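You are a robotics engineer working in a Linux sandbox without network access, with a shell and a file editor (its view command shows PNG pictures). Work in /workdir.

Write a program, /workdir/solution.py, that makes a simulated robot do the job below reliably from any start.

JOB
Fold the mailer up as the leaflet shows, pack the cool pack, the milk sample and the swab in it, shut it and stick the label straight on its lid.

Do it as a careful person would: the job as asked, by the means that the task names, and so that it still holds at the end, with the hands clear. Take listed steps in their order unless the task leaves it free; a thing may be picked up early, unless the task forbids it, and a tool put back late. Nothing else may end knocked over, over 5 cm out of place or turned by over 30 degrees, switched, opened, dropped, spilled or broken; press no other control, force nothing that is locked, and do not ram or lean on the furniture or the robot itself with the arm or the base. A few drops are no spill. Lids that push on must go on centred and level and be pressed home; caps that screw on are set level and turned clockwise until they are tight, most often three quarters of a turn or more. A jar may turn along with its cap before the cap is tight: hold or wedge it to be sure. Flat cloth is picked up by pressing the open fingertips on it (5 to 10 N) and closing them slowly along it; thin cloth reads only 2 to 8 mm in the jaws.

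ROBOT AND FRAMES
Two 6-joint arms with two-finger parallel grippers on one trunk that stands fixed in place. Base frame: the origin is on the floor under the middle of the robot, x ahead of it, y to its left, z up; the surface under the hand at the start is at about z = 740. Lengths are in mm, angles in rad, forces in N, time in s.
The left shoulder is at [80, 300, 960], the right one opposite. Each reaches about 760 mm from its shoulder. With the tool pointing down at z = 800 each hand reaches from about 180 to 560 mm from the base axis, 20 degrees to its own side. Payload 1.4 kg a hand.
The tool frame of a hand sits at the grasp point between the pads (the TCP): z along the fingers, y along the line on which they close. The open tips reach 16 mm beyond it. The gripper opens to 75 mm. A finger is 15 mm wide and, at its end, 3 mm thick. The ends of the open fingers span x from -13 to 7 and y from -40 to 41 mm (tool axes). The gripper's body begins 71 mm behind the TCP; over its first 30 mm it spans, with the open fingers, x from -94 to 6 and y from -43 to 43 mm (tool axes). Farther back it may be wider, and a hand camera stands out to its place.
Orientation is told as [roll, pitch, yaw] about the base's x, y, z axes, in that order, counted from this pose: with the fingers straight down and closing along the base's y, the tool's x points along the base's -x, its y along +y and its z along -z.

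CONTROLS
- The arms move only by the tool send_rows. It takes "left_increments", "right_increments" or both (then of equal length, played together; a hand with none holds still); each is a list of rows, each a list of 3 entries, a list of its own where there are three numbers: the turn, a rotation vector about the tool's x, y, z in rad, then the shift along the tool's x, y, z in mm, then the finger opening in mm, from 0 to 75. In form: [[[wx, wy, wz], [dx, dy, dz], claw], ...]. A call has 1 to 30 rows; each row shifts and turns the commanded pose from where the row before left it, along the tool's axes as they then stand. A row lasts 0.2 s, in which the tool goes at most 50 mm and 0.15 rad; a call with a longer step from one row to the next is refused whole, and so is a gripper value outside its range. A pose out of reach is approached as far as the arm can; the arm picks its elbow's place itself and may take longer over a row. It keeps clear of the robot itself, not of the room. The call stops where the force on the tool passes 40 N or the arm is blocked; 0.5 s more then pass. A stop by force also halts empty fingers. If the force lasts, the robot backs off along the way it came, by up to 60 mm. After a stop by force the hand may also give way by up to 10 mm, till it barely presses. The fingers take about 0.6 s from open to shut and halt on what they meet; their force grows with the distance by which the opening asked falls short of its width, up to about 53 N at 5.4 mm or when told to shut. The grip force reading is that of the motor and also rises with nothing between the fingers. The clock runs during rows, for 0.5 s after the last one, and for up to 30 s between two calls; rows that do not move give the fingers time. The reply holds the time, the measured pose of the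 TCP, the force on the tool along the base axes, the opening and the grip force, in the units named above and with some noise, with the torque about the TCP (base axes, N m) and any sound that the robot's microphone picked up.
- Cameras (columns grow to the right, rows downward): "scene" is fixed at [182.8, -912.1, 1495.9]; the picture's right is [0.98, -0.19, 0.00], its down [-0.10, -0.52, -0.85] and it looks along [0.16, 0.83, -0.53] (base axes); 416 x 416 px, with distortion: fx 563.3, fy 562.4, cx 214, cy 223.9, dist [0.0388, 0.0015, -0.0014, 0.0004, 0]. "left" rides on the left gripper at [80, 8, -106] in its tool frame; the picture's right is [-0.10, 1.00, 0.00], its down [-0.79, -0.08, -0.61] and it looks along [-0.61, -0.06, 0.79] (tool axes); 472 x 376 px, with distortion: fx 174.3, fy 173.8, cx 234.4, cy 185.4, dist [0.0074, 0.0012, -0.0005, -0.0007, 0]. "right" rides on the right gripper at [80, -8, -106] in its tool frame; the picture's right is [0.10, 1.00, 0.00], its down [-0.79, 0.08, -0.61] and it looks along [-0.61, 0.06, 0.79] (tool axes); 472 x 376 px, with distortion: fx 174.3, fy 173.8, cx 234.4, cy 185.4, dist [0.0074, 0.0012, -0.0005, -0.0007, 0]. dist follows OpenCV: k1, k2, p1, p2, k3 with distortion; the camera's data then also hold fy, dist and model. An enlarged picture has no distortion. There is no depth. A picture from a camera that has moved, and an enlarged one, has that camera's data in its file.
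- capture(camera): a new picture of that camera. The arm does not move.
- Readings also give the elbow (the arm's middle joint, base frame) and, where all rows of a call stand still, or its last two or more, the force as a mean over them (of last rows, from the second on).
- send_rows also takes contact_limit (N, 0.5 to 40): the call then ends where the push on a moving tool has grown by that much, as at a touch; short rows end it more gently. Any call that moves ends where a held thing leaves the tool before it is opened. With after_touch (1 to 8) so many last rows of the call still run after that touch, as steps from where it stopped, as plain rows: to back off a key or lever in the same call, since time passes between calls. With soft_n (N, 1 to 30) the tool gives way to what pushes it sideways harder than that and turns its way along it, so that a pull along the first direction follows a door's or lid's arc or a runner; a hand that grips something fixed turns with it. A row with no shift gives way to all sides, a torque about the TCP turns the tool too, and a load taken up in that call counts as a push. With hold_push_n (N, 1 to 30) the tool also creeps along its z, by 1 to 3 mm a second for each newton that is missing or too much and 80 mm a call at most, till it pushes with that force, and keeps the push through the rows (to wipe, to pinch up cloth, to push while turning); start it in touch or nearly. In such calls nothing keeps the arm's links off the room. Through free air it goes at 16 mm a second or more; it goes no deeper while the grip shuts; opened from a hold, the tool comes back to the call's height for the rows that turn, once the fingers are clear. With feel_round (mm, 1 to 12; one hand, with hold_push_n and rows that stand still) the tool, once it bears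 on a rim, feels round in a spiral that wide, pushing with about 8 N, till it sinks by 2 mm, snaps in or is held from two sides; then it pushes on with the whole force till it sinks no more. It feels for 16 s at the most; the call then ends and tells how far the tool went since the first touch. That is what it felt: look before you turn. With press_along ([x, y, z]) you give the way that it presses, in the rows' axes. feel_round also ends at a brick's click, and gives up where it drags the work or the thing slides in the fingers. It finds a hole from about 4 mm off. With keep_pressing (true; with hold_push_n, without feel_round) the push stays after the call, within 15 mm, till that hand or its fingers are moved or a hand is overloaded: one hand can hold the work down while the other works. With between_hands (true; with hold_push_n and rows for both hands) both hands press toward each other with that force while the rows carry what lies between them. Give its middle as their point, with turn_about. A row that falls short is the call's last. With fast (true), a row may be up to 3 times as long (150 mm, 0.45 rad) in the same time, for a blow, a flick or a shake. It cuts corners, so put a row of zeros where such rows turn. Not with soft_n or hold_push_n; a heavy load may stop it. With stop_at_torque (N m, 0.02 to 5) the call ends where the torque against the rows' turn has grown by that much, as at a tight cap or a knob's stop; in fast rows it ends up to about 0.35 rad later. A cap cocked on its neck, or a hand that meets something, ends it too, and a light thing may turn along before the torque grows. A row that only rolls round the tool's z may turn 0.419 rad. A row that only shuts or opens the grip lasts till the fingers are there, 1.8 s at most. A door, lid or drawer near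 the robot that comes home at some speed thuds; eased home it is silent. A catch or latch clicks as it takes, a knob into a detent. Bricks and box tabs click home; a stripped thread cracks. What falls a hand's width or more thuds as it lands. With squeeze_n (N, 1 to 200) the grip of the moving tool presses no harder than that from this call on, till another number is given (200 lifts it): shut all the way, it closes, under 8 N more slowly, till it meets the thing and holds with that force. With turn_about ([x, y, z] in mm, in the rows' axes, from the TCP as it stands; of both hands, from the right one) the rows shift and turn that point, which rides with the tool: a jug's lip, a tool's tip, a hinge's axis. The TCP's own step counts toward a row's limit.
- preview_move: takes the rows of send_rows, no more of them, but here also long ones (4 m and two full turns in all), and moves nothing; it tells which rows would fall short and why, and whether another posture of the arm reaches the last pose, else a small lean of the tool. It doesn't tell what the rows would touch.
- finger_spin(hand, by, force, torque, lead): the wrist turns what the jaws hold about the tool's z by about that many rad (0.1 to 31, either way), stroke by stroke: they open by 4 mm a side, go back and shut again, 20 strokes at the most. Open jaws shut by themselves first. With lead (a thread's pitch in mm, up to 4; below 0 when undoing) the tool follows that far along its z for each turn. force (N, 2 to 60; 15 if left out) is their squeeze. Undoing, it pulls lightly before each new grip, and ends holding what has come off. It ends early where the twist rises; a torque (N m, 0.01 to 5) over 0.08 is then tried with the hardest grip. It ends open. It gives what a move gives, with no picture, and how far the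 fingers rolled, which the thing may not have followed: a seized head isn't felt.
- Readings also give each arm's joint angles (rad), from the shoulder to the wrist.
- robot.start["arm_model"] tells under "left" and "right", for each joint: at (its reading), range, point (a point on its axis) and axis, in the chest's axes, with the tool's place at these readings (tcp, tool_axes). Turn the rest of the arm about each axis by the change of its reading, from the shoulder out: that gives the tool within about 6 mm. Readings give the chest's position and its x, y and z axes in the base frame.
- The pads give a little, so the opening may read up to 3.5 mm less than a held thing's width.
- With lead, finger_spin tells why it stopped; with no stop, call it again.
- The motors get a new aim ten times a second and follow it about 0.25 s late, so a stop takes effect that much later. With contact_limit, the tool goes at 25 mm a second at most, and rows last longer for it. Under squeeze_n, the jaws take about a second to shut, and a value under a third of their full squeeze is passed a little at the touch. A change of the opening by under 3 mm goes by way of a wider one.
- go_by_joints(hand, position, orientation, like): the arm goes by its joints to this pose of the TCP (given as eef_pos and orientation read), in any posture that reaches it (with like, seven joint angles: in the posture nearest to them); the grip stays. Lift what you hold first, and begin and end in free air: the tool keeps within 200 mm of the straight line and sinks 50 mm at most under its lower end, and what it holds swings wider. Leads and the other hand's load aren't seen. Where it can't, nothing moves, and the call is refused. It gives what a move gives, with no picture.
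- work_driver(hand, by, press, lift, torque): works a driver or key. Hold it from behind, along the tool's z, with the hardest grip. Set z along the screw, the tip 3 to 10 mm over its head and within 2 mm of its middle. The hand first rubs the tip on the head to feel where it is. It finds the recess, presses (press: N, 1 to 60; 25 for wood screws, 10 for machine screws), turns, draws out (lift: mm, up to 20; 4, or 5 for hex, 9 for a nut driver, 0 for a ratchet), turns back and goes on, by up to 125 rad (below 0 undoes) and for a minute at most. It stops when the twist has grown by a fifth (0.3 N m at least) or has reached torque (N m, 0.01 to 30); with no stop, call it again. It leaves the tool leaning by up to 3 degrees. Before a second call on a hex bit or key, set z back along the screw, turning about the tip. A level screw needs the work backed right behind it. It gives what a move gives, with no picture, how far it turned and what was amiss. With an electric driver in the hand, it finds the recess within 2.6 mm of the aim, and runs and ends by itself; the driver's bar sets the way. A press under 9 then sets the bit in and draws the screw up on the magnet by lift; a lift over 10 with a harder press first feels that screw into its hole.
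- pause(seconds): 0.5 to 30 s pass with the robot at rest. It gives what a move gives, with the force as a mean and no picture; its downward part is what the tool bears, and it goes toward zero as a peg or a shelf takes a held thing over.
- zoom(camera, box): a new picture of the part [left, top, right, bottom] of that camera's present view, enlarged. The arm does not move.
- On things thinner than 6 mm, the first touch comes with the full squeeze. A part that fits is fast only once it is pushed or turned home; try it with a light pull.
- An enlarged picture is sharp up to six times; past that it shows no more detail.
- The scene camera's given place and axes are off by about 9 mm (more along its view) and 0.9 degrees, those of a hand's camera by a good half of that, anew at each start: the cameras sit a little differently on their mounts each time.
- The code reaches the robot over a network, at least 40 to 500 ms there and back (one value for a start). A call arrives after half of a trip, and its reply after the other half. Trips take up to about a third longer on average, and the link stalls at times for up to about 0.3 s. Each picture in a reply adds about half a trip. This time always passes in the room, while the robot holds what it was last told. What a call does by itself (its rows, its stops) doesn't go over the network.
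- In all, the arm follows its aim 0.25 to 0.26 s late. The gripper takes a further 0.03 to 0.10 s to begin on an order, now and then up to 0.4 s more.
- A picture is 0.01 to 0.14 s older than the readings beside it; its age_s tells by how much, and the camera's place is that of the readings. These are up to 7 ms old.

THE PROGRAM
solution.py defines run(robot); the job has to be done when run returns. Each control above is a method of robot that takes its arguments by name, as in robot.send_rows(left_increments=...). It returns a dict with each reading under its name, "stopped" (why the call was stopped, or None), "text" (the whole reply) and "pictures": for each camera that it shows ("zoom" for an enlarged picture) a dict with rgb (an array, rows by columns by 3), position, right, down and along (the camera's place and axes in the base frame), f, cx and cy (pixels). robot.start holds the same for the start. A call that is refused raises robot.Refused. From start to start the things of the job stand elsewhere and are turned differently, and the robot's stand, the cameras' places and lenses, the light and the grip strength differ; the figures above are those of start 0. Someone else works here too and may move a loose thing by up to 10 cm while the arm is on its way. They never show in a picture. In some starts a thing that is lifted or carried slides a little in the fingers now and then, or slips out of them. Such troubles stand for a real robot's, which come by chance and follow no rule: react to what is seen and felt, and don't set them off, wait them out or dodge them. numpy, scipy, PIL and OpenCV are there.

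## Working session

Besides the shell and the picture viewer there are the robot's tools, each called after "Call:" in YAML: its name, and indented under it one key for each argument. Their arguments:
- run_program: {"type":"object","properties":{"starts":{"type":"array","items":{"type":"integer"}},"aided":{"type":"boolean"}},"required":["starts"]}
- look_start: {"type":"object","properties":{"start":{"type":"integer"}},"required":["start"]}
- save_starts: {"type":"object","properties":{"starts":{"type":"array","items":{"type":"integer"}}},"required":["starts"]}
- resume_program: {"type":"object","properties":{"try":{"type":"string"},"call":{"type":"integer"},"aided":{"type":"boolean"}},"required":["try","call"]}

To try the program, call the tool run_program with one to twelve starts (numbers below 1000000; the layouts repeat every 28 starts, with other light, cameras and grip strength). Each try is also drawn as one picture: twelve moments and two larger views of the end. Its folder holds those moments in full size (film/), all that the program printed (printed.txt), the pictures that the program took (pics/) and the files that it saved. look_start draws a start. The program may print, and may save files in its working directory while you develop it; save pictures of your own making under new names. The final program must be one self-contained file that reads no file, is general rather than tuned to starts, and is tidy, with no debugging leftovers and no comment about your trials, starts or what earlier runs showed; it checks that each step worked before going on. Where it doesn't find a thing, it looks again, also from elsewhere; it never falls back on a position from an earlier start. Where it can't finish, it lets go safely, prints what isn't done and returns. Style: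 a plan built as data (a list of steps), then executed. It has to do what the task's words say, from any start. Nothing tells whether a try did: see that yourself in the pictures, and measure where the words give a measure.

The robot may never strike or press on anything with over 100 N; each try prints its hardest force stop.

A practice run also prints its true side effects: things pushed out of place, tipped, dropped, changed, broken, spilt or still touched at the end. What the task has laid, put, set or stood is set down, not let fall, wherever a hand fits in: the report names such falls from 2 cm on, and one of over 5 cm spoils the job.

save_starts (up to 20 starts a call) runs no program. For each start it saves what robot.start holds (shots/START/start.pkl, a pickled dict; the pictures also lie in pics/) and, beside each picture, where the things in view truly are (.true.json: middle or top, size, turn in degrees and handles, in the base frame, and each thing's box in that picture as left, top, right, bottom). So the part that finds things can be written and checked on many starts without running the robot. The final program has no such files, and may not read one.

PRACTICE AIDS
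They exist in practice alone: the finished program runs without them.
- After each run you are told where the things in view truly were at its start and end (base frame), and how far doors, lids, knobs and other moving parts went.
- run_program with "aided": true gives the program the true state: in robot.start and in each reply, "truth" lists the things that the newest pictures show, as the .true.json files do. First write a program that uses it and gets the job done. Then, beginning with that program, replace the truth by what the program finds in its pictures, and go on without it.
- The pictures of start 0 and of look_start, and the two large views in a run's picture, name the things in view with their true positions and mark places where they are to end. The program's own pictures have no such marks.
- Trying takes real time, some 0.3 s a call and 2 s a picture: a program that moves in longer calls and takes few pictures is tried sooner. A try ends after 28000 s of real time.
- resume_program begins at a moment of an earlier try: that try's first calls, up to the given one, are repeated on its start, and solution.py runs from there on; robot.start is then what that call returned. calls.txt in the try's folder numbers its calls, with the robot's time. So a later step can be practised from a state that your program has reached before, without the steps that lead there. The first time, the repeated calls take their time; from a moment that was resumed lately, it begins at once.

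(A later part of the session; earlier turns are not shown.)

```bash
cd /workdir; wc -l src/*.py dev/*.py; ls runs | tail -8; for s in 19 25 5 9; do echo == $s; cat runs/056_start$s/brief.txt | cut -c1-220 | head -50; done
```

```text
   151 src/a_geometry.py
   185 src/b_arm.py
   165 src/c_mailer.py
    50 src/c_things.py
   190 src/d_rig.py
   327 src/e_vision.py
   223 src/f_bench.py
   304 src/g_hands.py
   326 src/h_job.py
    50 src/i_plan.py
    59 dev/base0.py
    34 dev/cal0.py
    24 dev/dry.py
   134 dev/h.py
    52 dev/scan.py
  1971 dev/sol.py
    68 dev/vis0.py
    92 dev/x0.py
    79 dev/x1.py
  4484 total
055_start20
055_start22
055_start25
055_start9
056_start19
056_start25
056_start5
056_start9
== 19
0 measure the arms against the blank @ 0
1 find the things on the table @ 145
  166 inspect label (10.6,1.5,-0.0) moved 3
2 lift the front wall off the table @ 166
  169 inspect cool pack (-1.6,-8.1,2.0) moved 4
  180 carried cool pack (400.0,340.0,0.0) err (-4.0,-4.0,0.0) tilt 0
  183 inspect milk sample (7.7,6.4,34.0) moved 3
  194 carried milk sample (280.0,320.0,0.0) err (-10.0,-3.0,-34.0) tilt 0
  197 inspect swab (-8.3,-5.9,0.0) moved 1
  208 carried swab (560.0,240.0,180.0) err (13.0,3.0,0.0) tilt 0
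  208 slide to (370.0,15.0,0.0)
  223 look  (9.3,0.8,0.2) drift24  | err  FIX
  TROUBLE 241 sol.Trouble: a move ended early (out of reach) @ play:661 < move:641 < move:65 < go:1314 < lift_off:1330 < prise:1389 < lift_front:1619 < perform:1917
  249 look  (10.0,-0.1,0.1) drift4 front=27 | err  FIX
3 fold the front wall up @ 249
  268 look  (9.7,1.0,0.2) drift1 front=82 lfe=-1 rfe=-1 | err front+35 FIX
4 fold the left front ear in @ 268
  285 look  (9.8,0.7,0.1) drift0 lfe=88 front=68 | err  FIX
5 fold the right front ear in @ 285
  301 look  (9.8,0.7,0.1) drift0 rfe=93 front=66 | err  FIX
6 stand the front wall upright @ 301
  317 look  (9.9,0.6,0.1) drift0 front=82 | err  FIX
  TROUBLE 317 sol.Trouble: the front stands at only 82 degrees @ check:1604 < right_front:1652 < perform:1917
  323 look  (10.0,0.6,0.1) drift0  | err  FIX
  339 look  (10.0,0.3,0.1) drift0 front=82 | err  FIX
  TROUBLE 339 sol.Trouble: the front stands at only 82 degrees @ check:1604 < right_front:1652 < perform:1917
  345 look  (10.1,0.2,0.1) drift0  | err  FIX
  361 look  (10.0,0.3,0.1) drift0 front=82 | err  FIX
  TROUBLE 361 sol.Trouble: the front stands at only 82 degrees @ check:1604 < right_front:1652 < perform:1917
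  367 look  (10.0,0.3,0.1) drift0  | err  FIX
  383 look  (10.0,0.9,0.1) drift1 front=82 | err  FIX
  TROUBLE 383 sol.Trouble: the front stands at only 82 degrees @ check:1604 < right_front:1652 < perform:1917
GAVE UP
END cpu41 floor=0 front=82 back=0 lid=-0 tuck=-0 lfe=88 lbe=0 lw=0 lo=0 lt=0 li=-0 rfe=93 rbe=0 rw=0 ro=-0 rt=0 ri=-0 cool(18.0,337.9,4.4) milk(-106.2,309.2,-29.6) swab(176.2,250.8,-175.6) labe(99.9,-383.9,-11.6)
== 25
0 measure the arms against the blank @ 0
1 find the things on the table @ 121
  144 inspect label (5.5,-4.2,0.0) moved 3
2 lift the front wall off the table @ 144
  147 inspect cool pack (14.0,-4.1,0.0) moved 8
  FIX
  158 carried cool pack (560.0,380.0,0.0) err (-5.0,5.0,0.0) tilt 0
  158 slide to (400.0,15.0,0.0)
  173 look  (7.6,-5.8,-0.4) drift15  | err  FIX
  TROUBLE 181 sol.Trouble: a move ended early (stopped in row 14 (left hand): the arm was blocked (hand on something outside); the commanded pose is now the measured one) @ play:661 < move:641 < move:65 < both:1317 < pri
  189 look  (7.5,-6.7,-0.8) drift1 front=5 | err  FIX
  TROUBLE 199 sol.Trouble: a move ended early (out of reach) @ play:661 < move:641 < move:65 < go:1314 < lift_off:1330 < prise:1389 < lift_front:1619 < perform:1917
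  207 look  (8.6,-6.4,-0.6) drift2 front=17 | err  FIX
3 fold the front wall up @ 207
  225 look  (7.7,-6.2,-0.7) drift2 front=84 lfe=-7 rfe=-7 | err front+29 rfe-4 FIX
4 fold the left front ear in @ 225
  241 look  (7.6,-6.4,-0.7) drift0 lfe=82 front=70 | err  FIX
5 fold the right front ear in @ 241
  257 look  (8.0,-6.2,-0.5) drift1 rfe=94 front=68 | err  FIX
6 stand the front wall upright @ 257
  273 look  (7.9,-6.2,-0.6) drift0 front=85 | err  FIX
7 lift the left back ear @ 273
  298 look  (7.3,-5.1,-0.5) drift0 lbe=27 | err  FIX
8 fold the left back ear @ 298
  316 look  (7.6,-5.3,-0.5) drift0 lbe=27 | err  FIX
  TROUBLE 316 sol.Trouble: the left back ear stands at only 27 degrees @ check:1604 < fold_back_ear:1668 < perform:1917
  322 look  (7.7,-5.3,-0.5) drift0  | err  FIX
  339 look  (7.4,-5.0,-0.5) drift0 lbe=27 | err  FIX
  TROUBLE 339 sol.Trouble: the left back ear stands at only 27 degrees @ check:1604 < fold_back_ear:1668 < perform:1917
  345 look  (7.7,-4.9,-0.5) drift0  | err  FIX
  362 look  (7.2,-4.7,-0.5) drift0 lbe=85 | err  FIX
9 lift the right back ear @ 362
  387 look  (8.0,-6.1,-0.6) drift0 rbe=36 | err  FIX
10 fold the right back ear @ 387
  404 look  (8.1,-6.3,-0.6) drift0 rbe=92 | err  FIX
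11 lift the left side off the table @ 404
  429 look  (7.6,-6.1,-0.4) drift8 lo=0 lt=0 li=-0 | err  FIX
  TROUBLE 429 sol.Trouble: the left inner still lies on the table @ check_raised:1613 < lift_side:1685 < perform:1917
  435 look  (7.6,-5.1,-0.3) drift0  | err  FIX
  460 look  (7.4,-6.2,-0.7) drift2 lo=0 lt=-0 li=-0 | err  FIX
  TROUBLE 460 sol.Trouble: the left inner still lies on the table @ check_raised:1613 < lift_side:1685 < perform:1917
  466 look  (7.9,-6.4,-0.7) drift0  | err  FIX
  491 look  (7.7,-5.9,-0.6) drift3 lo=1 lt=-1 li=-1 | err front-4 FIX
  TROUBLE 491 sol.Trouble: the left inner still lies on the table @ check_raised:1613 < lift_side:1685 < perform:1917
  497 look  (8.0,-5.3,-0.6) drift0  | err front-4 FIX
  522 look  (7.6,-5.6,-0.4) drift7 lo=0 lt=0 li=0 | err front-4 FIX
  TROUBLE 522 sol.Trouble: the left inner still lies on the table @ check_raised:1613 < lift_side:1685 < perform:1917
GAVE UP
END cpu50 floor=0 front=84 back=0 lid=-0 tuck=0 lfe=81 lbe=84 lw=0 lo=0 lt=0 li=0 rfe=93 rbe=91 rw=0 ro=0 rt=0 ri=-0 cool(141.9,352.5,1.0) milk(11.3,385.3,-166.0) swab(88.6,479.6,66.0) labe(106.5,-256.2,-25.0)
== 5
0 measure the arms against the blank @ 0
1 find the things on the table @ 751
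  772 inspect label (3.9,10.4,1.0) moved 3
2 lift the front wall off the table @ 772
  775 inspect cool pack (10.3,0.9,2.0) moved 0
  786 carried cool pack (480.0,400.0,180.0) err (-8.0,11.0,-1.0) tilt 0
  789 inspect milk sample (-12.1,4.2,32.0) moved 4
  FIX
  807 inspect milk sample (-8.3,6.8,29.0) moved 65
  818 carried milk sample (260.0,400.0,0.0) err (11.0,-6.0,-28.0) tilt 0
  821 inspect swab (11.9,3.2,2.0) moved 4
  FIX
  828 inspect swab (10.0,8.0,1.0) moved 13
  FIX
  836 inspect swab (11.0,8.0,1.0) moved 14
  FIX
  TROUBLE 840 sol.Trouble: the swab isn't where it was seen @ approach:1566 < carry:1575 < carry:112 < clear_away:1512 < make_ready:1498 < perform:1916
  846 look  (-2.6,4.4,1.5) drift6  | err  FIX
  849 inspect swab (13.0,8.0,1.0) moved 15
  FIX
  857 inspect swab (10.0,7.0,1.0) moved 12
  FIX
  865 inspect swab (10.0,7.0,1.0) moved 12
  FIX
  TROUBLE 869 sol.Trouble: the swab isn't where it was seen @ approach:1566 < carry:1575 < carry:112 < clear_away:1512 < make_ready:1498 < perform:1916
  875 look  (-2.6,4.2,1.4) drift0  | err  FIX
  878 inspect swab (12.0,8.0,1.0) moved 14
  FIX
  886 inspect swab (9.0,8.0,1.0) moved 12
  FIX
  894 inspect swab (9.0,8.0,1.0) moved 12
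  FIX
  TROUBLE 898 sol.Trouble: the swab isn't where it was seen @ approach:1566 < carry:1575 < carry:112 < clear_away:1512 < make_ready:1498 < perform:1916
  904 look  (-2.7,4.3,1.4) drift0  | err  FIX
  907 inspect swab (12.0,7.0,1.0) moved 14
  FIX
  915 inspect swab (10.0,8.0,1.0) moved 13
  FIX
  923 inspect swab (9.0,8.0,1.0) moved 12
  FIX
  TROUBLE 927 sol.Trouble: the swab isn't where it was seen @ approach:1566 < carry:1575 < carry:112 < clear_away:1512 < make_ready:1498 < perform:1916
GAVE UP
END cpu150 floor=0 front=0 back=-0 lid=-0 tuck=-0 lfe=-0 lbe=0 lw=0 lo=-0 lt=0 li=0 rfe=-0 rbe=0 rw=0 ro=-0 rt=0 ri=0 cool(83.2,500.2,-166.5) milk(-128.1,450.5,-13.5) swab(173.0,309.6,103.5) labe(212.0,-286.7,-10.5)
== 9
0 measure the arms against the blank @ 0
1 find the things on the table @ 122
  143 inspect label (-15.9,-9.1,-1.0) moved 6
  FIX
2 lift the front wall off the table @ 143
  146 inspect milk sample (-0.4,-4.1,-20.0) moved 2
  157 carried milk sample (360.0,320.0,0.0) err (-3.0,6.0,21.0) tilt 0
  160 inspect swab (18.8,-2.5,3.0) moved 1
  FIX
  178 inspect swab (20.5,-4.9,-2.0) moved 107
  FIX
  TROUBLE 178 sol.Trouble: there is no way to grip the swab @ grasp_for:1552 < approach:1559 < carry:1575 < carry:112 < clear_away:1512 < make_ready:1498 < perform:1916
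  184 look  (0.5,-8.7,-1.5) drift10  | err  FIX
  187 inspect swab (22.0,-5.0,-2.0) moved 23
  FIX
  TROUBLE 187 sol.Trouble: there is no way to grip the swab @ grasp_for:1552 < approach:1559 < carry:1575 < carry:112 < clear_away:1512 < make_ready:1498 < perform:1916
  193 look  (0.2,-8.6,-1.5) drift0  | err  FIX
  196 inspect swab (19.0,-5.0,-2.0) moved 20
  FIX
  TROUBLE 196 sol.Trouble: there is no way to grip the swab @ grasp_for:1552 < approach:1559 < carry:1575 < carry:112 < clear_away:1512 < make_ready:1498 < perform:1916
  202 look  (0.2,-8.6,-1.5) drift0  | err  FIX
  205 inspect swab (21.0,-6.0,-2.0) moved 22
  FIX
  TROUBLE 205 sol.Trouble: there is no way to grip the swab @ grasp_for:1552 < approach:1559 < carry:1575 < carry:112 < clear_away:1512 < make_ready:1498 < perform:1916
GAVE UP
END cpu29 floor=0 front=0 back=-0 lid=-0 tuck=-0 lfe=-0 lbe=0 lw=0 lo=-0 lt=0 li=0 rfe=-0 rbe=0 rw=0 ro=-0 rt=0 ri=0 cool(-179.6,307.9,-106.5) milk(-257.7,203.5,53.5) swab(171.8,233.2,-46.5) labe(259.7,-348.9,41.5)
```

```bash
cd /workdir; cat src/a_geometry.py src/b_arm.py
```

```text
"""Fold a mailer, pack it, shut it and label it.

Lengths are in mm, forces in N, angles in degrees unless they are joint angles or
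rotation vectors.  The mailer's frame has its origin on the table under the middle of
the floor panel, u toward the lid, v to the left and z up.
"""
import re
from collections import namedtuple
from contextlib import suppress

import cv2
import numpy as np
from scipy.ndimage import gaussian_filter, gaussian_filter1d, map_coordinates
from scipy.optimize import least_squares
from scipy.spatial import cKDTree
from scipy.spatial.transform import Rotation


class Trouble(Exception):
    """Something did not go as the step needs it."""


class NoRoute(Trouble):
    """A hand can't get there from where it is."""


# ---------------------------------------------------------------- geometry

def vec(*values):
    return np.array(values, float)


U, V, UP, NONE = vec(1, 0, 0), vec(0, 1, 0), vec(0, 0, 1), vec(0, 0, 0)
TABLE = 740.0


def sin(degrees):
    return np.sin(np.radians(degrees))


def cos(degrees):
    return np.cos(np.radians(degrees))


def wrap(degrees, period=360):
    return (degrees + period / 2) % period - period / 2


def norm(v):
    return float(np.linalg.norm(v))


def unit(v):
    return v / np.maximum(np.linalg.norm(v, axis=-1, keepdims=True), 1e-9)


def cross(a, b):
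    ahead, behind = [1, 2, 0], [2, 0, 1]
    return a[..., ahead] * b[..., behind] - a[..., behind] * b[..., ahead]


def rot(rotvec):
    return cv2.Rodrigues(np.asarray(rotvec, float))[0]


def rotvec_of(R):
    return Rotation.from_matrix(R).as_rotvec()


def about(axis, degrees):
    return rot(axis * np.radians(degrees))


def pose(p=NONE, R=np.eye(3)):
    M = np.eye(4)
    M[:3, :3], M[:3, 3] = R, p
    return M


def inverse(M):
    return pose(-M[:3, 3] @ M[:3, :3], M[:3, :3].T)


def apply(M, points):
    return np.asarray(points, float) @ M[:3, :3].T + M[:3, 3]


def twist(x):
    return pose(x[3:6], rot(x[:3]))


def blend(A, B, t):
    turn = rotvec_of(A[:3, :3].T @ B[:3, :3])
    return pose(A[:3, 3] * (1 - t) + B[:3, 3] * t, A[:3, :3] @ rot(turn * t))


def on_table(x, y, yaw):
    return pose((x, y, TABLE), about(UP, yaw))


def heading(M):
    return np.degrees(np.arctan2(M[1, 0], M[0, 0]))


FINGERS_DOWN = np.diag([-1.0, 1, -1])


def stance(yaw=0, lean_u=0, lean_v=0):
    """Fingers down, turned by yaw, with the hand's body leaning toward +u and +v."""
    up = unit(vec(np.tan(np.radians(lean_u)), np.tan(np.radians(lean_v)), 1))
    lean = rot(unit(cross(UP, up)) * np.arccos(up[2]))
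    return lean @ about(UP, yaw) @ FINGERS_DOWN


def spaced(a, b, step):
    """Points from a to b, both included, at most step apart."""
    return np.linspace(a, b, int(np.ceil(norm(np.subtract(b, a)) / step)) + 1)


def lattice(low, high, step):
    """A grid of points over a rectangle or a box, indexed like its axes."""
    axes = (np.arange(a, b + step / 2, step) for a, b in zip(low, high))
    return np.stack(np.meshgrid(*axes, indexing="ij"), -1)


def within(polygon, points):
    """Which of the points lie in the polygon."""
    a, b = polygon, np.roll(polygon, -1, 0)
    x, y = points[:, :1], points[:, 1:2]
    slope = (b[:, 0] - a[:, 0]) / (b[:, 1] - a[:, 1] + 1e-9)
    crossed = ((a[:, 1] > y) != (b[:, 1] > y)) & (x < a[:, 0] + (y - a[:, 1]) * slope)
    return crossed.sum(1) % 2 == 1


def sleeve(sections, step):
    """Points on a solid given by rectangles (z, x0, x1, y0, y1)."""
    points = []
    for lower, upper in zip(sections, sections[1:]):
        for z, x0, x1, y0, y1 in spaced(lower, upper, step):
            corners = np.array([(x0, y0, z), (x1, y0, z), (x1, y1, z), (x0, y1, z)])
            points += [spaced(a, b, step) for a, b in zip(corners, np.roll(corners, 1, 0))]
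    for z, x0, x1, y0, y1 in (sections[0], sections[-1]):
        points += [spaced((x0, y, z), (x1, y, z), step) for y in spaced(y0, y1, step)]
    return np.vstack(points)


def block(length, width, height, step=10):
    """Points on a box that stands on the origin."""
    return sleeve([(z, -length / 2, length / 2, -width / 2, width / 2) for z in (0, height)], step)


# ---------------------------------------------------------------- the arms

FOREARM, FOREARM_BEND = np.hypot(245, 60), np.arctan2(60, 245)
JOINT_LOW = vec(-2.583, -1.536, 0.45, -1.536, 0.035, -2.059)
JOINT_HIGH = vec(3.019, 2.059, 3.054, 1.536, 3.107, 2.059)
JOINT_STIFFNESS = vec(300, 300, 300, 13, 13, 11)
JOINT_PLAY = vec(3, 4, 5, 6, 5, 6)
LINK_RADII = np.r_[[34] * 9, 52, [38] * 3, [36] * 3, [39] * 3]
TCP_TO_TIP = pose((0, 0, 16))
CAMERA_PLACE = vec(91, -8, -135)
NO_POINTS = np.zeros((0, 3))


def off_beam(points):
    """Distance from the cross beam that carries the arms; below zero inside it."""
    ahead, beyond = points[:, 0] - 165, abs(points[:, 2] - 827) - 40
    return np.hypot(ahead.clip(0), beyond.clip(0)) + np.maximum(ahead, beyond).clip(None, 0)


def finger_points(side, step):
    """One shut finger, seen from the fingertips."""
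    sections = [(0, -5, 2.5), (-16, -19, 5), (-24, -25, 6.5), (-46, -43, 16), (-68, -94, 25),
                (-76, -94, 25)]
    return sleeve([(z, x, min(6, 5 - z / 16), 0, y * side) for z, x, y in sections], step)


class Arm:
    """Kinematics of one arm, what it was last told, and where that truly puts its fingertips."""

    FINGERS = {(side, fine): finger_points(side, 2 if fine else 11)
               for side in (1, -1) for fine in (True, False)}

    def __init__(self, name):
        self.name, self.side = name, 1 if name == "left" else -1
        self.faults = FAULTS_USUAL.copy()
        self.sent = self.aim = self.mount = None
        self.push, self.grip, self.engaged = NONE, 75.0, False
        x, y, z = CAMERA_PLACE * (1, self.side, 1)
        self.body = np.vstack([
            sleeve([(-76, -94, 6, -43, 43), (-98, -94, 6, -43, 43)], 15),
            sleeve([(-98, -72, -16, -28, 28), (-205, -72, -16, -28, 28)], 15),
            block(36, 32, 36, 18) + (x, y, z - 18), spaced((-16, y, z), (x, y, z), 9)])
        self.load = NO_POINTS

    def chain(self, q):
        """Tool pose, joint points and joint axes at these joint angles."""
        s = self.side
        R1 = rot(UP * -s * q[0])
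        R2, R3, R4 = (R1 @ rot(V * a) for a in np.cumsum(q[1:4]))
        R6 = R4 @ rot(U * -s * (q[4] - np.pi / 2)) @ rot(UP * -s * q[5])
        points = np.cumsum([(60, 300 * s, 960), 20 * R1[:, 0], 264 * R2[:, 2],
                            R3 @ (-60, 0, 245), 74 * R4[:, 2], NONE], 0)
        axes = np.array([-s * UP, R1[:, 1], R1[:, 1], R1[:, 1], -s * R4[:, 0], -s * R6[:, 2]])
        return pose(points[5] + R6 @ (44, 0, 166.3), R6), points, axes

    def joints(self, M):
        """Joint angles for a tool pose; out of reach, the elbow comes out overstretched."""
        s, x, z = self.side, M[:3, 0], M[:3, 2]
        wrist = M[:3, 3] - 166.3 * z - 44 * x - (60, 300 * s, 960)
        out = unit(wrist * (1, 1, 0))
        pitch = np.arctan2(z @ out, z[2]) % (2 * np.pi)
        r, h = wrist @ out - 20 - 74 * np.sin(pitch), wrist[2] - 74 * np.cos(pitch)
        stretch = (r * r + h * h - 264 ** 2 - FOREARM ** 2) / (528 * FOREARM)
        elbow = np.arccos(min(max(stretch, -1), 0.99)) - 7 * min(max(stretch - 0.99, 0), 0.2)
        shoulder = np.arctan2(r, h) - np.arctan2(FOREARM * np.sin(elbow), 264 + FOREARM * np.cos(elbow))
        x0 = np.cos(pitch) * out - np.sin(pitch) * UP
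        return vec(-s * np.arctan2(out[1], out[0]), shoulder, elbow + FOREARM_BEND,
                   pitch - shoulder - elbow - FOREARM_BEND,
                   np.pi / 2 + s * np.arcsin(z[1] * out[0] - z[0] * out[1]),
                   -s * np.arctan2(x @ cross(z, x0), x @ x0))

    def slack(self, q, grip):
        """How far a posture is from each joint's limits, in degrees, and from the beam, in mm."""
        M, points, _ = self.chain(q)
        hand = off_beam(apply(M @ TCP_TO_TIP, self.hand(grip))).min()
        return np.r_[np.degrees(q - JOINT_LOW), np.degrees(JOINT_HIGH - q), hand, off_beam(points[4:5]) - 32]

    def reaches(self, tip, margin, grip=0):
        return self.slack(self.posture(tip), grip).min() > margin

    def weight(self, q):
        """Torque of the arm's own weight on each joint."""
        M, points, axes = self.chain(q)
        places = np.vstack([(points[1:4] + points[2:5]) / 2, points[4] + np.outer((20, 90), M[:3, 2])])
        moments = (places - points[:, None]) * vec(1.2, 0.9, 0.45, 0.4, 0.6)[:, None] * 9.81e-3
        moments = (moments * (np.arange(1, 6) >= np.arange(6)[:, None])[..., None]).sum(1)
        return moments[:, 0] * axes[:, 1] - moments[:, 1] * axes[:, 0]

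    def true_tool(self, q, faults=None, weight=None):
        """Where the tool truly is when the joints read q."""
        faults = self.faults if faults is None else faults
        weight = self.weight(q) if weight is None else weight
        stand = pose((300, 0, 800)) @ twist(faults[18:24]) @ pose((-300, 0, -800))
        return stand @ self.chain(q + faults[:6] + faults[12:18] * weight)[0]

    def true_tip(self, read):
        return self.tip_at(self.joints(read))

    def levers(self, q):
        """Joint torque for each newton at the fingertips."""
        M, points, axes = self.chain(q)
        return cross(axes, (apply(M, (0, 0, 16)) - points) / 1000)

    def tip_at(self, q):
        return self.true_tool(q) @ TCP_TO_TIP

    def camera(self, q, faults=None, weight=None):
        """Where the hand's camera truly is when the joints read q."""
        faults = self.faults if faults is None else faults
        return self.true_tool(q, faults, weight) @ self.mount @ twist(faults[6:12])

    def sighting(self, target, R, distance):
        """The fingertips' pose from which the camera has target in the part of its view that is free."""
        eye = (inverse(TCP_TO_TIP) @ self.mount)[:3, 3]
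        return pose(target - R @ (eye + distance * vec(-sin(14), 0, cos(14))), R)

    def posture(self, tip):
        """The joint readings at which the fingertips truly are at tip."""
        q = self.joints(tip @ inverse(TCP_TO_TIP))
        for _ in range(3):
            q = self.joints(tip @ inverse(self.tip_at(q)) @ self.chain(q)[0])
        return q

    def command(self, tip, grip, push):
        """The pose to ask for, so that the soft arm holds its tips at tip while pushing.

        Near the arm's limits the hand leans about its tips by as little as it has to.
        """
        def loaded(lean):
            q = self.posture(tip @ pose(R=about(lean, 1)))
            return q + self.levers(q) @ push / JOINT_STIFFNESS

        def strain(lean):
            return np.r_[lean, 10 * (self.slack(loaded(lean), grip) - 4).clip(None, 0)]

        q = loaded(NONE)
        if self.slack(q, grip).min() < 4:
            lean = least_squares(strain, NONE, ftol=1e-3, max_nfev=12).x
            q = loaded(lean)
            if norm(lean) > 16 or self.slack(q, grip).min() < 1:
                raise NoRoute(f"the {self.name} hand can't reach {tip[:3, 3].round()}")
        return self.chain(q)[0]

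    def felt(self, read):
        """The push at the fingertips, told by how far the joints have given way."""
        q = self.joints(read)
        give = self.levers(q) / (JOINT_STIFFNESS * JOINT_PLAY)[:, None]
        return np.linalg.lstsq(give, (self.joints(self.sent) - q) / JOINT_PLAY, rcond=None)[0]

    def fingers(self, grip, fine=False):
        return np.vstack([self.FINGERS[side, fine] + V * side * grip / 2 for side in (1, -1)])

    def hand(self, grip):
        return np.vstack([self.fingers(grip), self.body, self.load])

    def links(self, tip):
        """Points along the middle of the forearm, the wrist and the wrist's motor."""
        _, points, axes = self.chain(self.joints(tip @ inverse(TCP_TO_TIP)))
        return np.vstack([np.linspace(points[2], points[3], 9), np.linspace(points[3], points[4], 4),
                          points[4] + np.outer((22, 44, 66), axes[4] * self.side),
                          points[4] + np.outer((25, 50, 75), tip[:3, 2])])

    def gap(self, tip, grip, tree):
        """Distance from the hand and forearm to the nearest point of the tree."""
        to_hand = tree.query(apply(tip, self.hand(grip)), distance_upper_bound=40)[0]
        to_links = tree.query(self.links(tip), distance_upper_bound=80)[0] - 38
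        return min(to_hand.min(), to_links.min(), 40)

    def link_gap(self, tip, others):
        """Distance between this arm's links and the other arm's."""
        between = np.linalg.norm(self.links(tip)[:, None] - others, axis=2)
        return (between - LINK_RADII - LINK_RADII[:, None]).min()

    def outline(self, tip, grip):
        """Points on the hand and forearm, as an obstacle for the other arm."""
        round_links = self.links(tip)[:, None] + 36 * np.vstack([np.eye(3), -np.eye(3)])
        return np.vstack([apply(tip, self.hand(grip)), round_links.reshape(-1, 3)])


# What an arm's readings are off by: joint offsets, camera mount, sag under weight, stand.
FAULTS_USUAL = np.r_[np.zeros(12), 0, 0.001, 0, 0.011, 0, 0, np.zeros(6)]
FAULTS_SPREAD = np.r_[[0.05] * 6, [0.007] * 3, 4, 4, 8,
                      0.001, 0.002, 0.003, 0.008, 0.005, 0.001, [0.005] * 3, [8] * 3]
```

```bash
cd /workdir; cat src/c_mailer.py src/c_things.py src/d_rig.py
```

```text
# ---------------------------------------------------------------- the mailer

CARD = 2.8
CREASE_STIFFNESS = 0.026   # N mm for each mm of crease and each degree from its rest

Panel = namedtuple("Panel", "parent hinge out crease outline")


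def mirrored(half):
    return half + [(u, -v) for u, v in reversed(half) if v]


def blank_panels():
    """Each panel as it lies in the flat blank; it folds up about hinge, across out."""
    notch = [(-109, 0), (-110.5, 5.5), (-114.5, 9.5), (-120, 11)]
    tuck_corner = [(273, 76), (281, 74.5), (288, 70), (292.5, 63), (294, 55)]
    panels = {
        "floor": (None, NONE, U, 0, mirrored([(-59, 90.6), (59, 90.6)])),
        "front": ("floor", -59 * U, -U, 177, mirrored(notch + [(-120, 88.5), (-59, 88.5)])),
        "back": ("floor", 59 * U, U, 177, mirrored([(59, 88.5), (120, 88.5)])),
        "lid": ("back", 120 * U, U, 162, mirrored([(120, 81), (235, 81)])),
        "tuck": ("lid", 235 * U, U, 152, mirrored([(235, 76)] + tuck_corner))}
    ear = [(62, 87.6), (118, 87.6), (116, 119), (101.5, 143.5), (66, 143.5), (62, 139.5)]
    wing = [(124.5, 79.5), (126.5, 90), (131, 99), (141, 110), (156, 122), (175, 132.5),
            (213.5, 132.5), (231, 79.5)]
    for s in (1, -1):
        for name, parent, u, v, crease, outline in [
                ("front ear", "front", -90, 87.6, 56, [(-u, v) for u, v in ear]),
                ("back ear", "back", 90, 87.6, 56, ear),
                ("wing", "lid", 185, 79.5, 106, wing),
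                ("outer", "floor", 0, 90.6, 122, [(-61, 90.6), (61, 90.6), (61, 151.3), (-61, 151.3)]),
                ("top", ("outer", s), 0, 151.3, 122, [(-59, 151.3), (59, 151.3), (57, 158.8), (-57, 158.8)]),
                ("inner", ("top", s), 0, 158.8, 114, [(-57, 158.8), (57, 158.8), (54, 219.5), (-54, 219.5)])]:
            panels[name, s] = (parent, vec(u, v * s, 0), V * s, crease, [(u, v * s) for u, v in outline])
    return {name: Panel(parent, hinge + UP * CARD / 2, out, crease, np.array(outline, float))
            for name, (parent, hinge, out, crease, outline) in panels.items()}


PANELS = blank_panels()
NAMES = list(PANELS)


def lineage(name):
    """A panel and those whose folding moves it."""
    return [name] + lineage(PANELS[name].parent) if name else []


def offspring(name):
    """A panel and those that its folding moves."""
    return [other for other in NAMES if name in lineage(other)]


def strip(s):
    """The three panels that are rolled into the double wall on side s."""
    return [("outer", s), ("top", s), ("inner", s)]


# The folds of a strip's three panels on its way from flat to rolled.
STRIP_STAGES = [(0, 0, 0), (3, 11, 11), (15, 22, 14), (40, 28, 10), (55, 45, 35), (65, 55, 55), (88, 70, 60), (90, 82, 98)]


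def title(name):
    return name if isinstance(name, str) else ("left " if name[1] > 0 else "right ") + name[0]


def panel_points(outline, step=8):
    grid = lattice(outline.min(0) + step / 2, outline.max(0), step).reshape(-1, 2)
    rim = [spaced(a, b, step) for a, b in zip(outline, np.roll(outline, 1, 0))]
    flat = np.vstack([grid[within(outline, grid)]] + rim)
    return np.c_[flat, np.full(len(flat), CARD / 2)]


def blank_chart():
    """The number of the panel at each millimetre of the flat blank, counted from (-300, -300)."""
    chart = np.full((601, 601), -1, np.int32)
    for number, panel in enumerate(PANELS.values()):
        cv2.fillPoly(chart, [(panel.outline[:, ::-1] + 300).round().astype(np.int32)], number)
    return chart


def panel_at(points, chart=blank_chart()):
    cells = (np.nan_to_num(points[..., :2]) + 300.5).clip(0, 600).astype(int)
    return chart[cells[..., 0], cells[..., 1]]


def blank_rims(step=7):
    """Points along the sides of all panels: the panel's number, the point and the way outward."""
    rims = []
    for number, panel in enumerate(PANELS.values()):
        for a, b in zip(panel.outline, np.roll(panel.outline, 1, 0)):
            out = unit(b - a)[::-1] * (1, -1)
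            out = -out if within(panel.outline, np.array([(a + b) / 2 + out]))[0] else out
            count = int(norm(b - a) / step)
            rims += [(number, *(a + (b - a) * (i + 0.5) / count), CARD / 2, *out, 0) for i in range(count)]
    rims = np.array(rims)
    return rims[:, 0].astype(int), rims[:, 1:4], rims[:, 4:]


# The edges that an eye can see: each one's panel, its point, the way across it in the
# eye's view, and whether it has something other than the mailer behind it.
Edges = namedtuple("Edges", "panel point across lone")


class Mailer:
    """Where the mailer lies, and how far each of its panels is folded."""

    POINTS = {name: panel_points(panel.outline) for name, panel in PANELS.items()}
    RIMS = blank_rims()
    MOVED_BY = np.array([[hinge in lineage(name) for hinge in NAMES] for name in NAMES])

    def __init__(self, place, angles=None):
        self.place = place
        self.angles = dict.fromkeys(PANELS, 0.0) | (angles or {})

    def bent(self, angles):
        return Mailer(self.place, self.angles | angles)

    def fold(self, name):
        panel = PANELS[name]
        R = about(cross(panel.out, UP), self.angles[name])
        return pose(panel.hinge - R @ panel.hinge, R)

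    def frame(self, name):
        """Takes a point of the flat blank on this panel to the mailer's frame."""
        return self.frame(PANELS[name].parent) @ self.fold(name) if PANELS[name].parent else np.eye(4)

    def frames(self):
        """The frames of all panels, on the table."""
        frames = {None: self.place}
        for name, panel in PANELS.items():
            frames[name] = frames[panel.parent] @ self.fold(name)
        return np.array([frames[name] for name in NAMES])

    def points(self, panels=NAMES):
        return np.vstack([apply(frame, self.POINTS[name]) for frame, name in zip(self.frames(), NAMES) if name in panels])

    def footprint(self, height):
        """Points of the mailer, in its own frame, that are lower than height."""
        points = apply(inverse(self.place), self.points()[::3])
        return points[points[:, 2] < height]

    def edges(self, eye, frames=None, panels=NAMES):
        frames = self.frames() if frames is None else frames
        chosen = np.isin(self.RIMS[0], [NAMES.index(name) for name in panels])
        panel, flat, out = (column[chosen] for column in self.RIMS)
        point, out = (np.einsum("nij,nj->ni", frames[panel, :3, :3], v) for v in (flat, out))
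        point, normal = point + frames[panel, :3, 3], frames[panel, :3, 2]
        facing = (unit(eye - point) * normal).sum(1)
        point += normal * np.sign(facing)[:, None] * CARD / 2
        across = unit(cross(cross(normal, out), point - eye))
        across *= np.sign((across * out).sum(1))[:, None]
        depths = depth_along(frames, eye, point + 3 * across)
        behind, depth = depths.argmin(0), depths.min(0)
        flush = (depth < 8) & ((frames[behind, :3, 2] * normal).sum(1) > cos(25))
        keep = (depth > -5) & ~flush & (abs(facing) > 0.12)
        return Edges(panel[keep], point[keep], across[keep], np.isinf(depth[keep]))


def depth_along(frames, eye, points):
    """For each panel and point: how far beyond the point the ray from eye meets the panel."""
    rays = unit(points - eye) @ frames[:, :3, :3]
    start = (eye - frames[:, None, :3, 3]) @ frames[:, :3, :3]
    far = (CARD / 2 - start[..., 2]) / (rays[..., 2] + 1e-12)
    met = (panel_at(start + far[..., None] * rays) == np.arange(len(frames))[:, None]) & (far > 0)
    return np.where(met, far - np.linalg.norm(points - eye, axis=1), np.inf)
# ---------------------------------------------------------------- the things to pack

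class Mark(namedtuple("Mark", "colour height middle length width round outlined", defaults=[False, True])):
    """A coloured part of a thing, as seen from above; middle is along the thing's x."""

    def distance(self, points):
        """From the part's outline; below zero inside it."""
        corner = self.width / 2 if self.round else 2
        beyond = abs(points - (self.middle, 0)) - (self.length / 2, self.width / 2) + corner
        return np.linalg.norm(beyond.clip(0), axis=-1) + beyond.max(-1).clip(None, 0) - corner


class Item(namedtuple("Item", "length width height grip_height side_lean turns marks")):
    """An item's frame is under its middle, with x along its length."""

    def points(self):
        points = block(self.length, self.width, self.height, 7)
        if self.length == self.width:
            points[:, :2] *= np.minimum(1, self.width / 2 / (np.hypot(*points[:, :2].T) + 1e-9))[:, None]
        return points

    def grasps(self):
        """Poses of the fingertips on the item, each with a cost, the most natural first."""
        grasps = []
        for yaw in self.turns:
            for back in range(-30, 41, 10):
                for side in np.arange(-self.side_lean, self.side_lean + 1, 8):
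                    for along in (0, -10, 10) if self.length > self.width else (0,):
                        R = about(UP, yaw) @ stance(0, -back, side)
                        z = self.grip_height + self.width / 2 * abs(sin(side))
                        p = R[:, 2] * (z - self.height / 2) / R[2, 2] + about(UP, yaw) @ vec(along, 0, self.height / 2)
                        grasps.append((pose(p, R), abs(back) / 15 + abs(side) / 4 + abs(along) / 8))
        return sorted(grasps, key=lambda grasp: grasp[1])


ITEMS = {"cool pack": Item(96, 50, 20, 5, 8, (0, 180), [Mark("blue", 10, 0, 90, 53)]),
         "milk sample": Item(46, 46, 34, 12, 0, range(0, 360, 30), [Mark("red", 28, 0, 48, 48, True)]),
         "swab": Item(113, 20, 17, 3, 24, (0, 180),
                      [Mark("green", 8.5, 44, 28, 20), Mark("pale", 8.5, -14, 88, 18)])}
PACKED = {"cool pack": pose((4, -27, CARD)),
          "milk sample": pose((2, 34, CARD)),
          "swab": pose((0, -17, CARD + 20), about(UP, -45))}

# The label's frame is in its middle, with x along it, away from the end that overhangs the feeder.
LABEL_MARKS = [Mark("pale", 0, 0, 90, 60), Mark("dark", 0, 74, 40, 100, outlined=False)]
LABEL_LEVEL = TABLE + 75
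FEEDER = block(126, 120, 75) + (37, 0, -75)


LEAFLET = lattice((0, -220, 0), (0, 220, 330), 14).reshape(-1, 3) @ about(V, 12).T
# ---------------------------------------------------------------- moving

# A waypoint of the fingertips; what is left out stays as it was.
At = namedtuple("At", "p R grip push", defaults=(None,) * 4)
# One row of a move: the pose asked for, the fingertips' aim, the opening and the push.
Order = namedtuple("Order", "sent aim grip push")

HAND_GAP, LINK_GAP, THING_GAP = 18, 22, 14


def row_between(A, B, grip):
    change = inverse(A) @ B
    return [rotvec_of(change[:3, :3]).tolist(), change[:3, 3].tolist(), float(grip)]


def rows_needed(A, B, shift, turn):
    return max(norm(B[:3, 3] - A[:3, 3]) / shift, norm(rotvec_of(A[:3, :3].T @ B[:3, :3])) / turn)


def camera_place(picture):
    axes = np.array([picture["right"], picture["down"], picture["along"]]).T
    return pose(picture["position"], Rotation.from_matrix(axes).as_matrix())


class Rig:
    """Moves the fingertips along waypoints, and finds free routes between them."""

    def __init__(self, robot):
        self.robot, self.reading, self.clicks = robot, robot.start, 0
        self.left, self.right = Arm("left"), Arm("right")
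        self.arm = {1: self.left, -1: self.right}
        self.lens = robot.start["pictures"]
        for arm in self.arm.values():
            arm.mount = inverse(self.read(arm)) @ camera_place(self.lens[arm.name])
            self.take_stock(arm)

    def call(self, name, **arguments):
        try:
            reply = getattr(self.robot, name)(**arguments)
        except self.robot.Refused as refusal:
            raise Trouble(f"{name} was refused: {refusal}")
        if "left_eef_pos" in reply:
            self.reading = reply
            self.clicks += str(reply.get("heard", "")).count("click")
        return reply

    def picture(self, camera, box=None):
        if box is None:
            return self.call("capture", camera=camera)["pictures"][camera]
        return self.call("zoom", camera=camera, box=[int(side) for side in box])["pictures"]["zoom"]

    def read(self, arm):
        turn = Rotation.from_euler("xyz", self.reading[arm.name + "_orientation"])
        return pose(self.reading[arm.name + "_eef_pos"], turn.as_matrix() @ FINGERS_DOWN)

    def tip(self, arm):
        return arm.tip_at(arm.joints(self.read(arm)))

    def felt(self, arm):
        return arm.felt(self.read(arm))

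    def width(self, arm):
        return self.reading[arm.name + "_gripper_width"]

    def take_stock(self, arm):
        arm.sent, arm.aim, arm.push = self.read(arm), self.tip(arm), NONE

    def wait(self, seconds):
        self.call("pause", seconds=seconds)

    def move(self, paths, frame=np.eye(4), step=30, **options):
        """Plays each arm's waypoints (given in frame) together, step mm in a row at most."""
        now, orders = {arm: (arm.aim, arm.grip, arm.push) for arm in paths}, []
        for i in range(max(map(len, paths.values()))):
            then, count = {}, 1
            for arm, (tip, grip, push) in now.items():
                at = paths[arm][min(i, len(paths[arm]) - 1)]
                then[arm] = (pose(tip[:3, 3] if at.p is None else apply(frame, at.p),
                                  tip[:3, :3] if at.R is None else frame[:3, :3] @ at.R),
                             grip if at.grip is None else at.grip,
                             push if at.push is None else frame[:3, :3] @ at.push)
                count = max(count, rows_needed(tip, then[arm][0], step, 0.12), norm(then[arm][2] - push) / 3)
            for t in np.linspace(0, 1, int(np.ceil(count - 1e-6)) + 1)[1:]:
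                orders.append({})
                for arm in paths:
                    (A, g0, f0), (B, g1, f1) = now[arm], then[arm]
                    state = blend(A, B, t), g0 + (g1 - g0) * t, f0 + (f1 - f0) * t
                    orders[-1][arm] = Order(arm.command(*state), *state)
            now = then
        self.play(orders, options)

    def play(self, orders, options):
        """Sends the orders as rows.  A stop makes both arms forget what they were told."""
        while orders:
            rows, played = {arm.name + "_increments": [] for arm in orders[0]}, []
            while orders and len(played) < 30:
                need = max(rows_needed(arm.sent, order.sent, 49, 0.145) for arm, order in orders[0].items())
                for arm, order in orders[0].items():
                    sent = blend(arm.sent, order.sent, 1 / max(np.ceil(need), 1))
                    rows[arm.name + "_increments"].append(row_between(arm.sent, sent, order.grip))
                    arm.sent, arm.aim, arm.grip, arm.push = order._replace(sent=sent)
                played.append(orders[0] if need > 1 else orders.pop(0))
            reply = self.call("send_rows", **rows, **options)
            stopped = reply["stopped"] or ("out of reach" if "out of reach" in reply["text"] else "")
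            if stopped:
                idle = {arm: Order(arm.sent, arm.aim, arm.grip, arm.push) for arm in self.arm.values()}
                for arm in self.arm.values():
                    self.take_stock(arm)
                if "left the tool" not in stopped:
                    raise Trouble(f"a move ended early ({stopped})")
                done = int(re.search(r"row (\d+)", reply["text"])[1])
                orders = [idle | order for order in played[min(done, len(played) - 1):] + orders]

    def beside(self, arm):
        partner = self.arm[-arm.side]
        return cKDTree(partner.outline(partner.aim, partner.grip)), partner.links(partner.aim)

    def crowded(self, arm, tip, grip):
        """Whether the other arm is near this pose."""
        other, links = self.beside(arm)
        return arm.gap(tip, grip, other) < 40 or arm.link_gap(tip, links) < 55

    def allowed(self, arm, route):
        """Whether the robot itself would follow the route."""
        route = route[::-1][::len(route) // 30 + 1][::-1]
        sent = [arm.sent] + [arm.command(M, arm.grip, NONE) for M in route]
        rows = [row_between(A, B, arm.grip) for A, B in zip(sent, sent[1:])]
        return "fall short" not in self.call("preview_move", **{arm.name + "_increments": rows})["text"]

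    def route(self, arm, goal, grip, things, gap=THING_GAP):
        """A short route that is nowhere tighter than it has to be at its own ends.

        It leaves and arrives in a straight line, and goes by the joints in between.
        """
        things, (other, links) = cKDTree(things), self.beside(arm)
        start, goal = (arm.tip_at(arm.joints(arm.command(end, grip, NONE))) for end in (arm.aim, goal))
        grip = max(grip, arm.grip)

        def room(tip):
            hand = apply(tip, arm.hand(grip))
            return vec(arm.gap(tip, grip, other) - HAND_GAP, arm.link_gap(tip, links) - LINK_GAP,
                       arm.gap(tip, grip, things) - gap, hand[:, 2].min() - TABLE - gap, off_beam(hand).min() - 20)

        def sidings(end, count):
            """Straight ways from an end that lose no room, each with its last posture."""
            least, found = room(end).clip(None, 0) - 2.5, [([end], arm.posture(end))]
            toward = unit((vec(60, 300 * arm.side, 0) - end[:3, 3]) * (1, 1, 0))
            for way in (UP, -end[:3, 2], unit(UP + toward), unit(UP + V * arm.side), unit(UP - U),
                        unit(UP + U), V * arm.side)[:count]:
                line = [end]
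                for far in (5, 11, 19, 32, 48, 66, 86, 108, 130, 150):
                    line = line + [pose(way * far) @ end]
                    if (room(line[-1]) < least).any():
                        break
                    if far in (32, 66, 108, 150) and arm.reaches(line[-1], 2, grip):
                        found.append((line, arm.posture(line[-1])))
            return [(line, q) for line, q in found if room(line[-1]).min() > -3] or found

        def distance(a, b):
            return norm((a - b) * (450, 450, 350, 230, 180, 130))

        def swing(a, b):
            return np.linspace(a, b, 2 + int(distance(a, b) / 20))[1:]

        def length(line):
            return norm(line[-1][:3, 3] - line[0][:3, 3])

        def proposals(count, spreads):
            leaving, arriving, found = sidings(start, count), sidings(goal, count), {}
            for spread in spreads:
                (out, a), (back, b) = (ways[chance.integers(len(ways))] for ways in (leaving, arriving))
                via = a + (b - a) * chance.random(6) + chance.normal(0, spread, 6) if spread else (a + b) / 2
                via = np.clip(via, JOINT_LOW + 0.1, JOINT_HIGH - 0.1)
                found[round(length(out) + length(back) + distance(a, via) + distance(via, b), 3)] = out, a, via, b, back
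            return [found[cost] for cost in sorted(found)]

        chance, wide = np.random.default_rng(0), np.repeat([0, 0.15, 0.3, 0.5], 200)
        for count, spreads, slack in ((0, [0], 3), (1, [0] * 80, 3), (7, wide, 3), (7, wide, 8)):
            for out, a, via, b, back in proposals(count, spreads):
                postures = np.vstack([swing(a, via), swing(via, b)])
                least = np.minimum(room(out[-1]), room(back[-1])).clip(None, 0) - slack
                if (count > 1 or least.min() > -7) and all((room(arm.tip_at(q)) > least).all() for q in chance.permutation(postures)):
                    route = out[2::2] + [arm.tip_at(q) for q in postures[-3::-2][::-1]] + back[::-2]
                    if self.allowed(arm, route):
                        return route
        raise NoRoute(f"no free route for the {arm.name} hand")

    def travel(self, arm, goal, grip, things, gap=THING_GAP):
        route = self.route(arm, goal, grip, things, gap)
        self.move({arm: [At(M[:3, 3], M[:3, :3], grip, NONE) for M in route]}, step=44)
```

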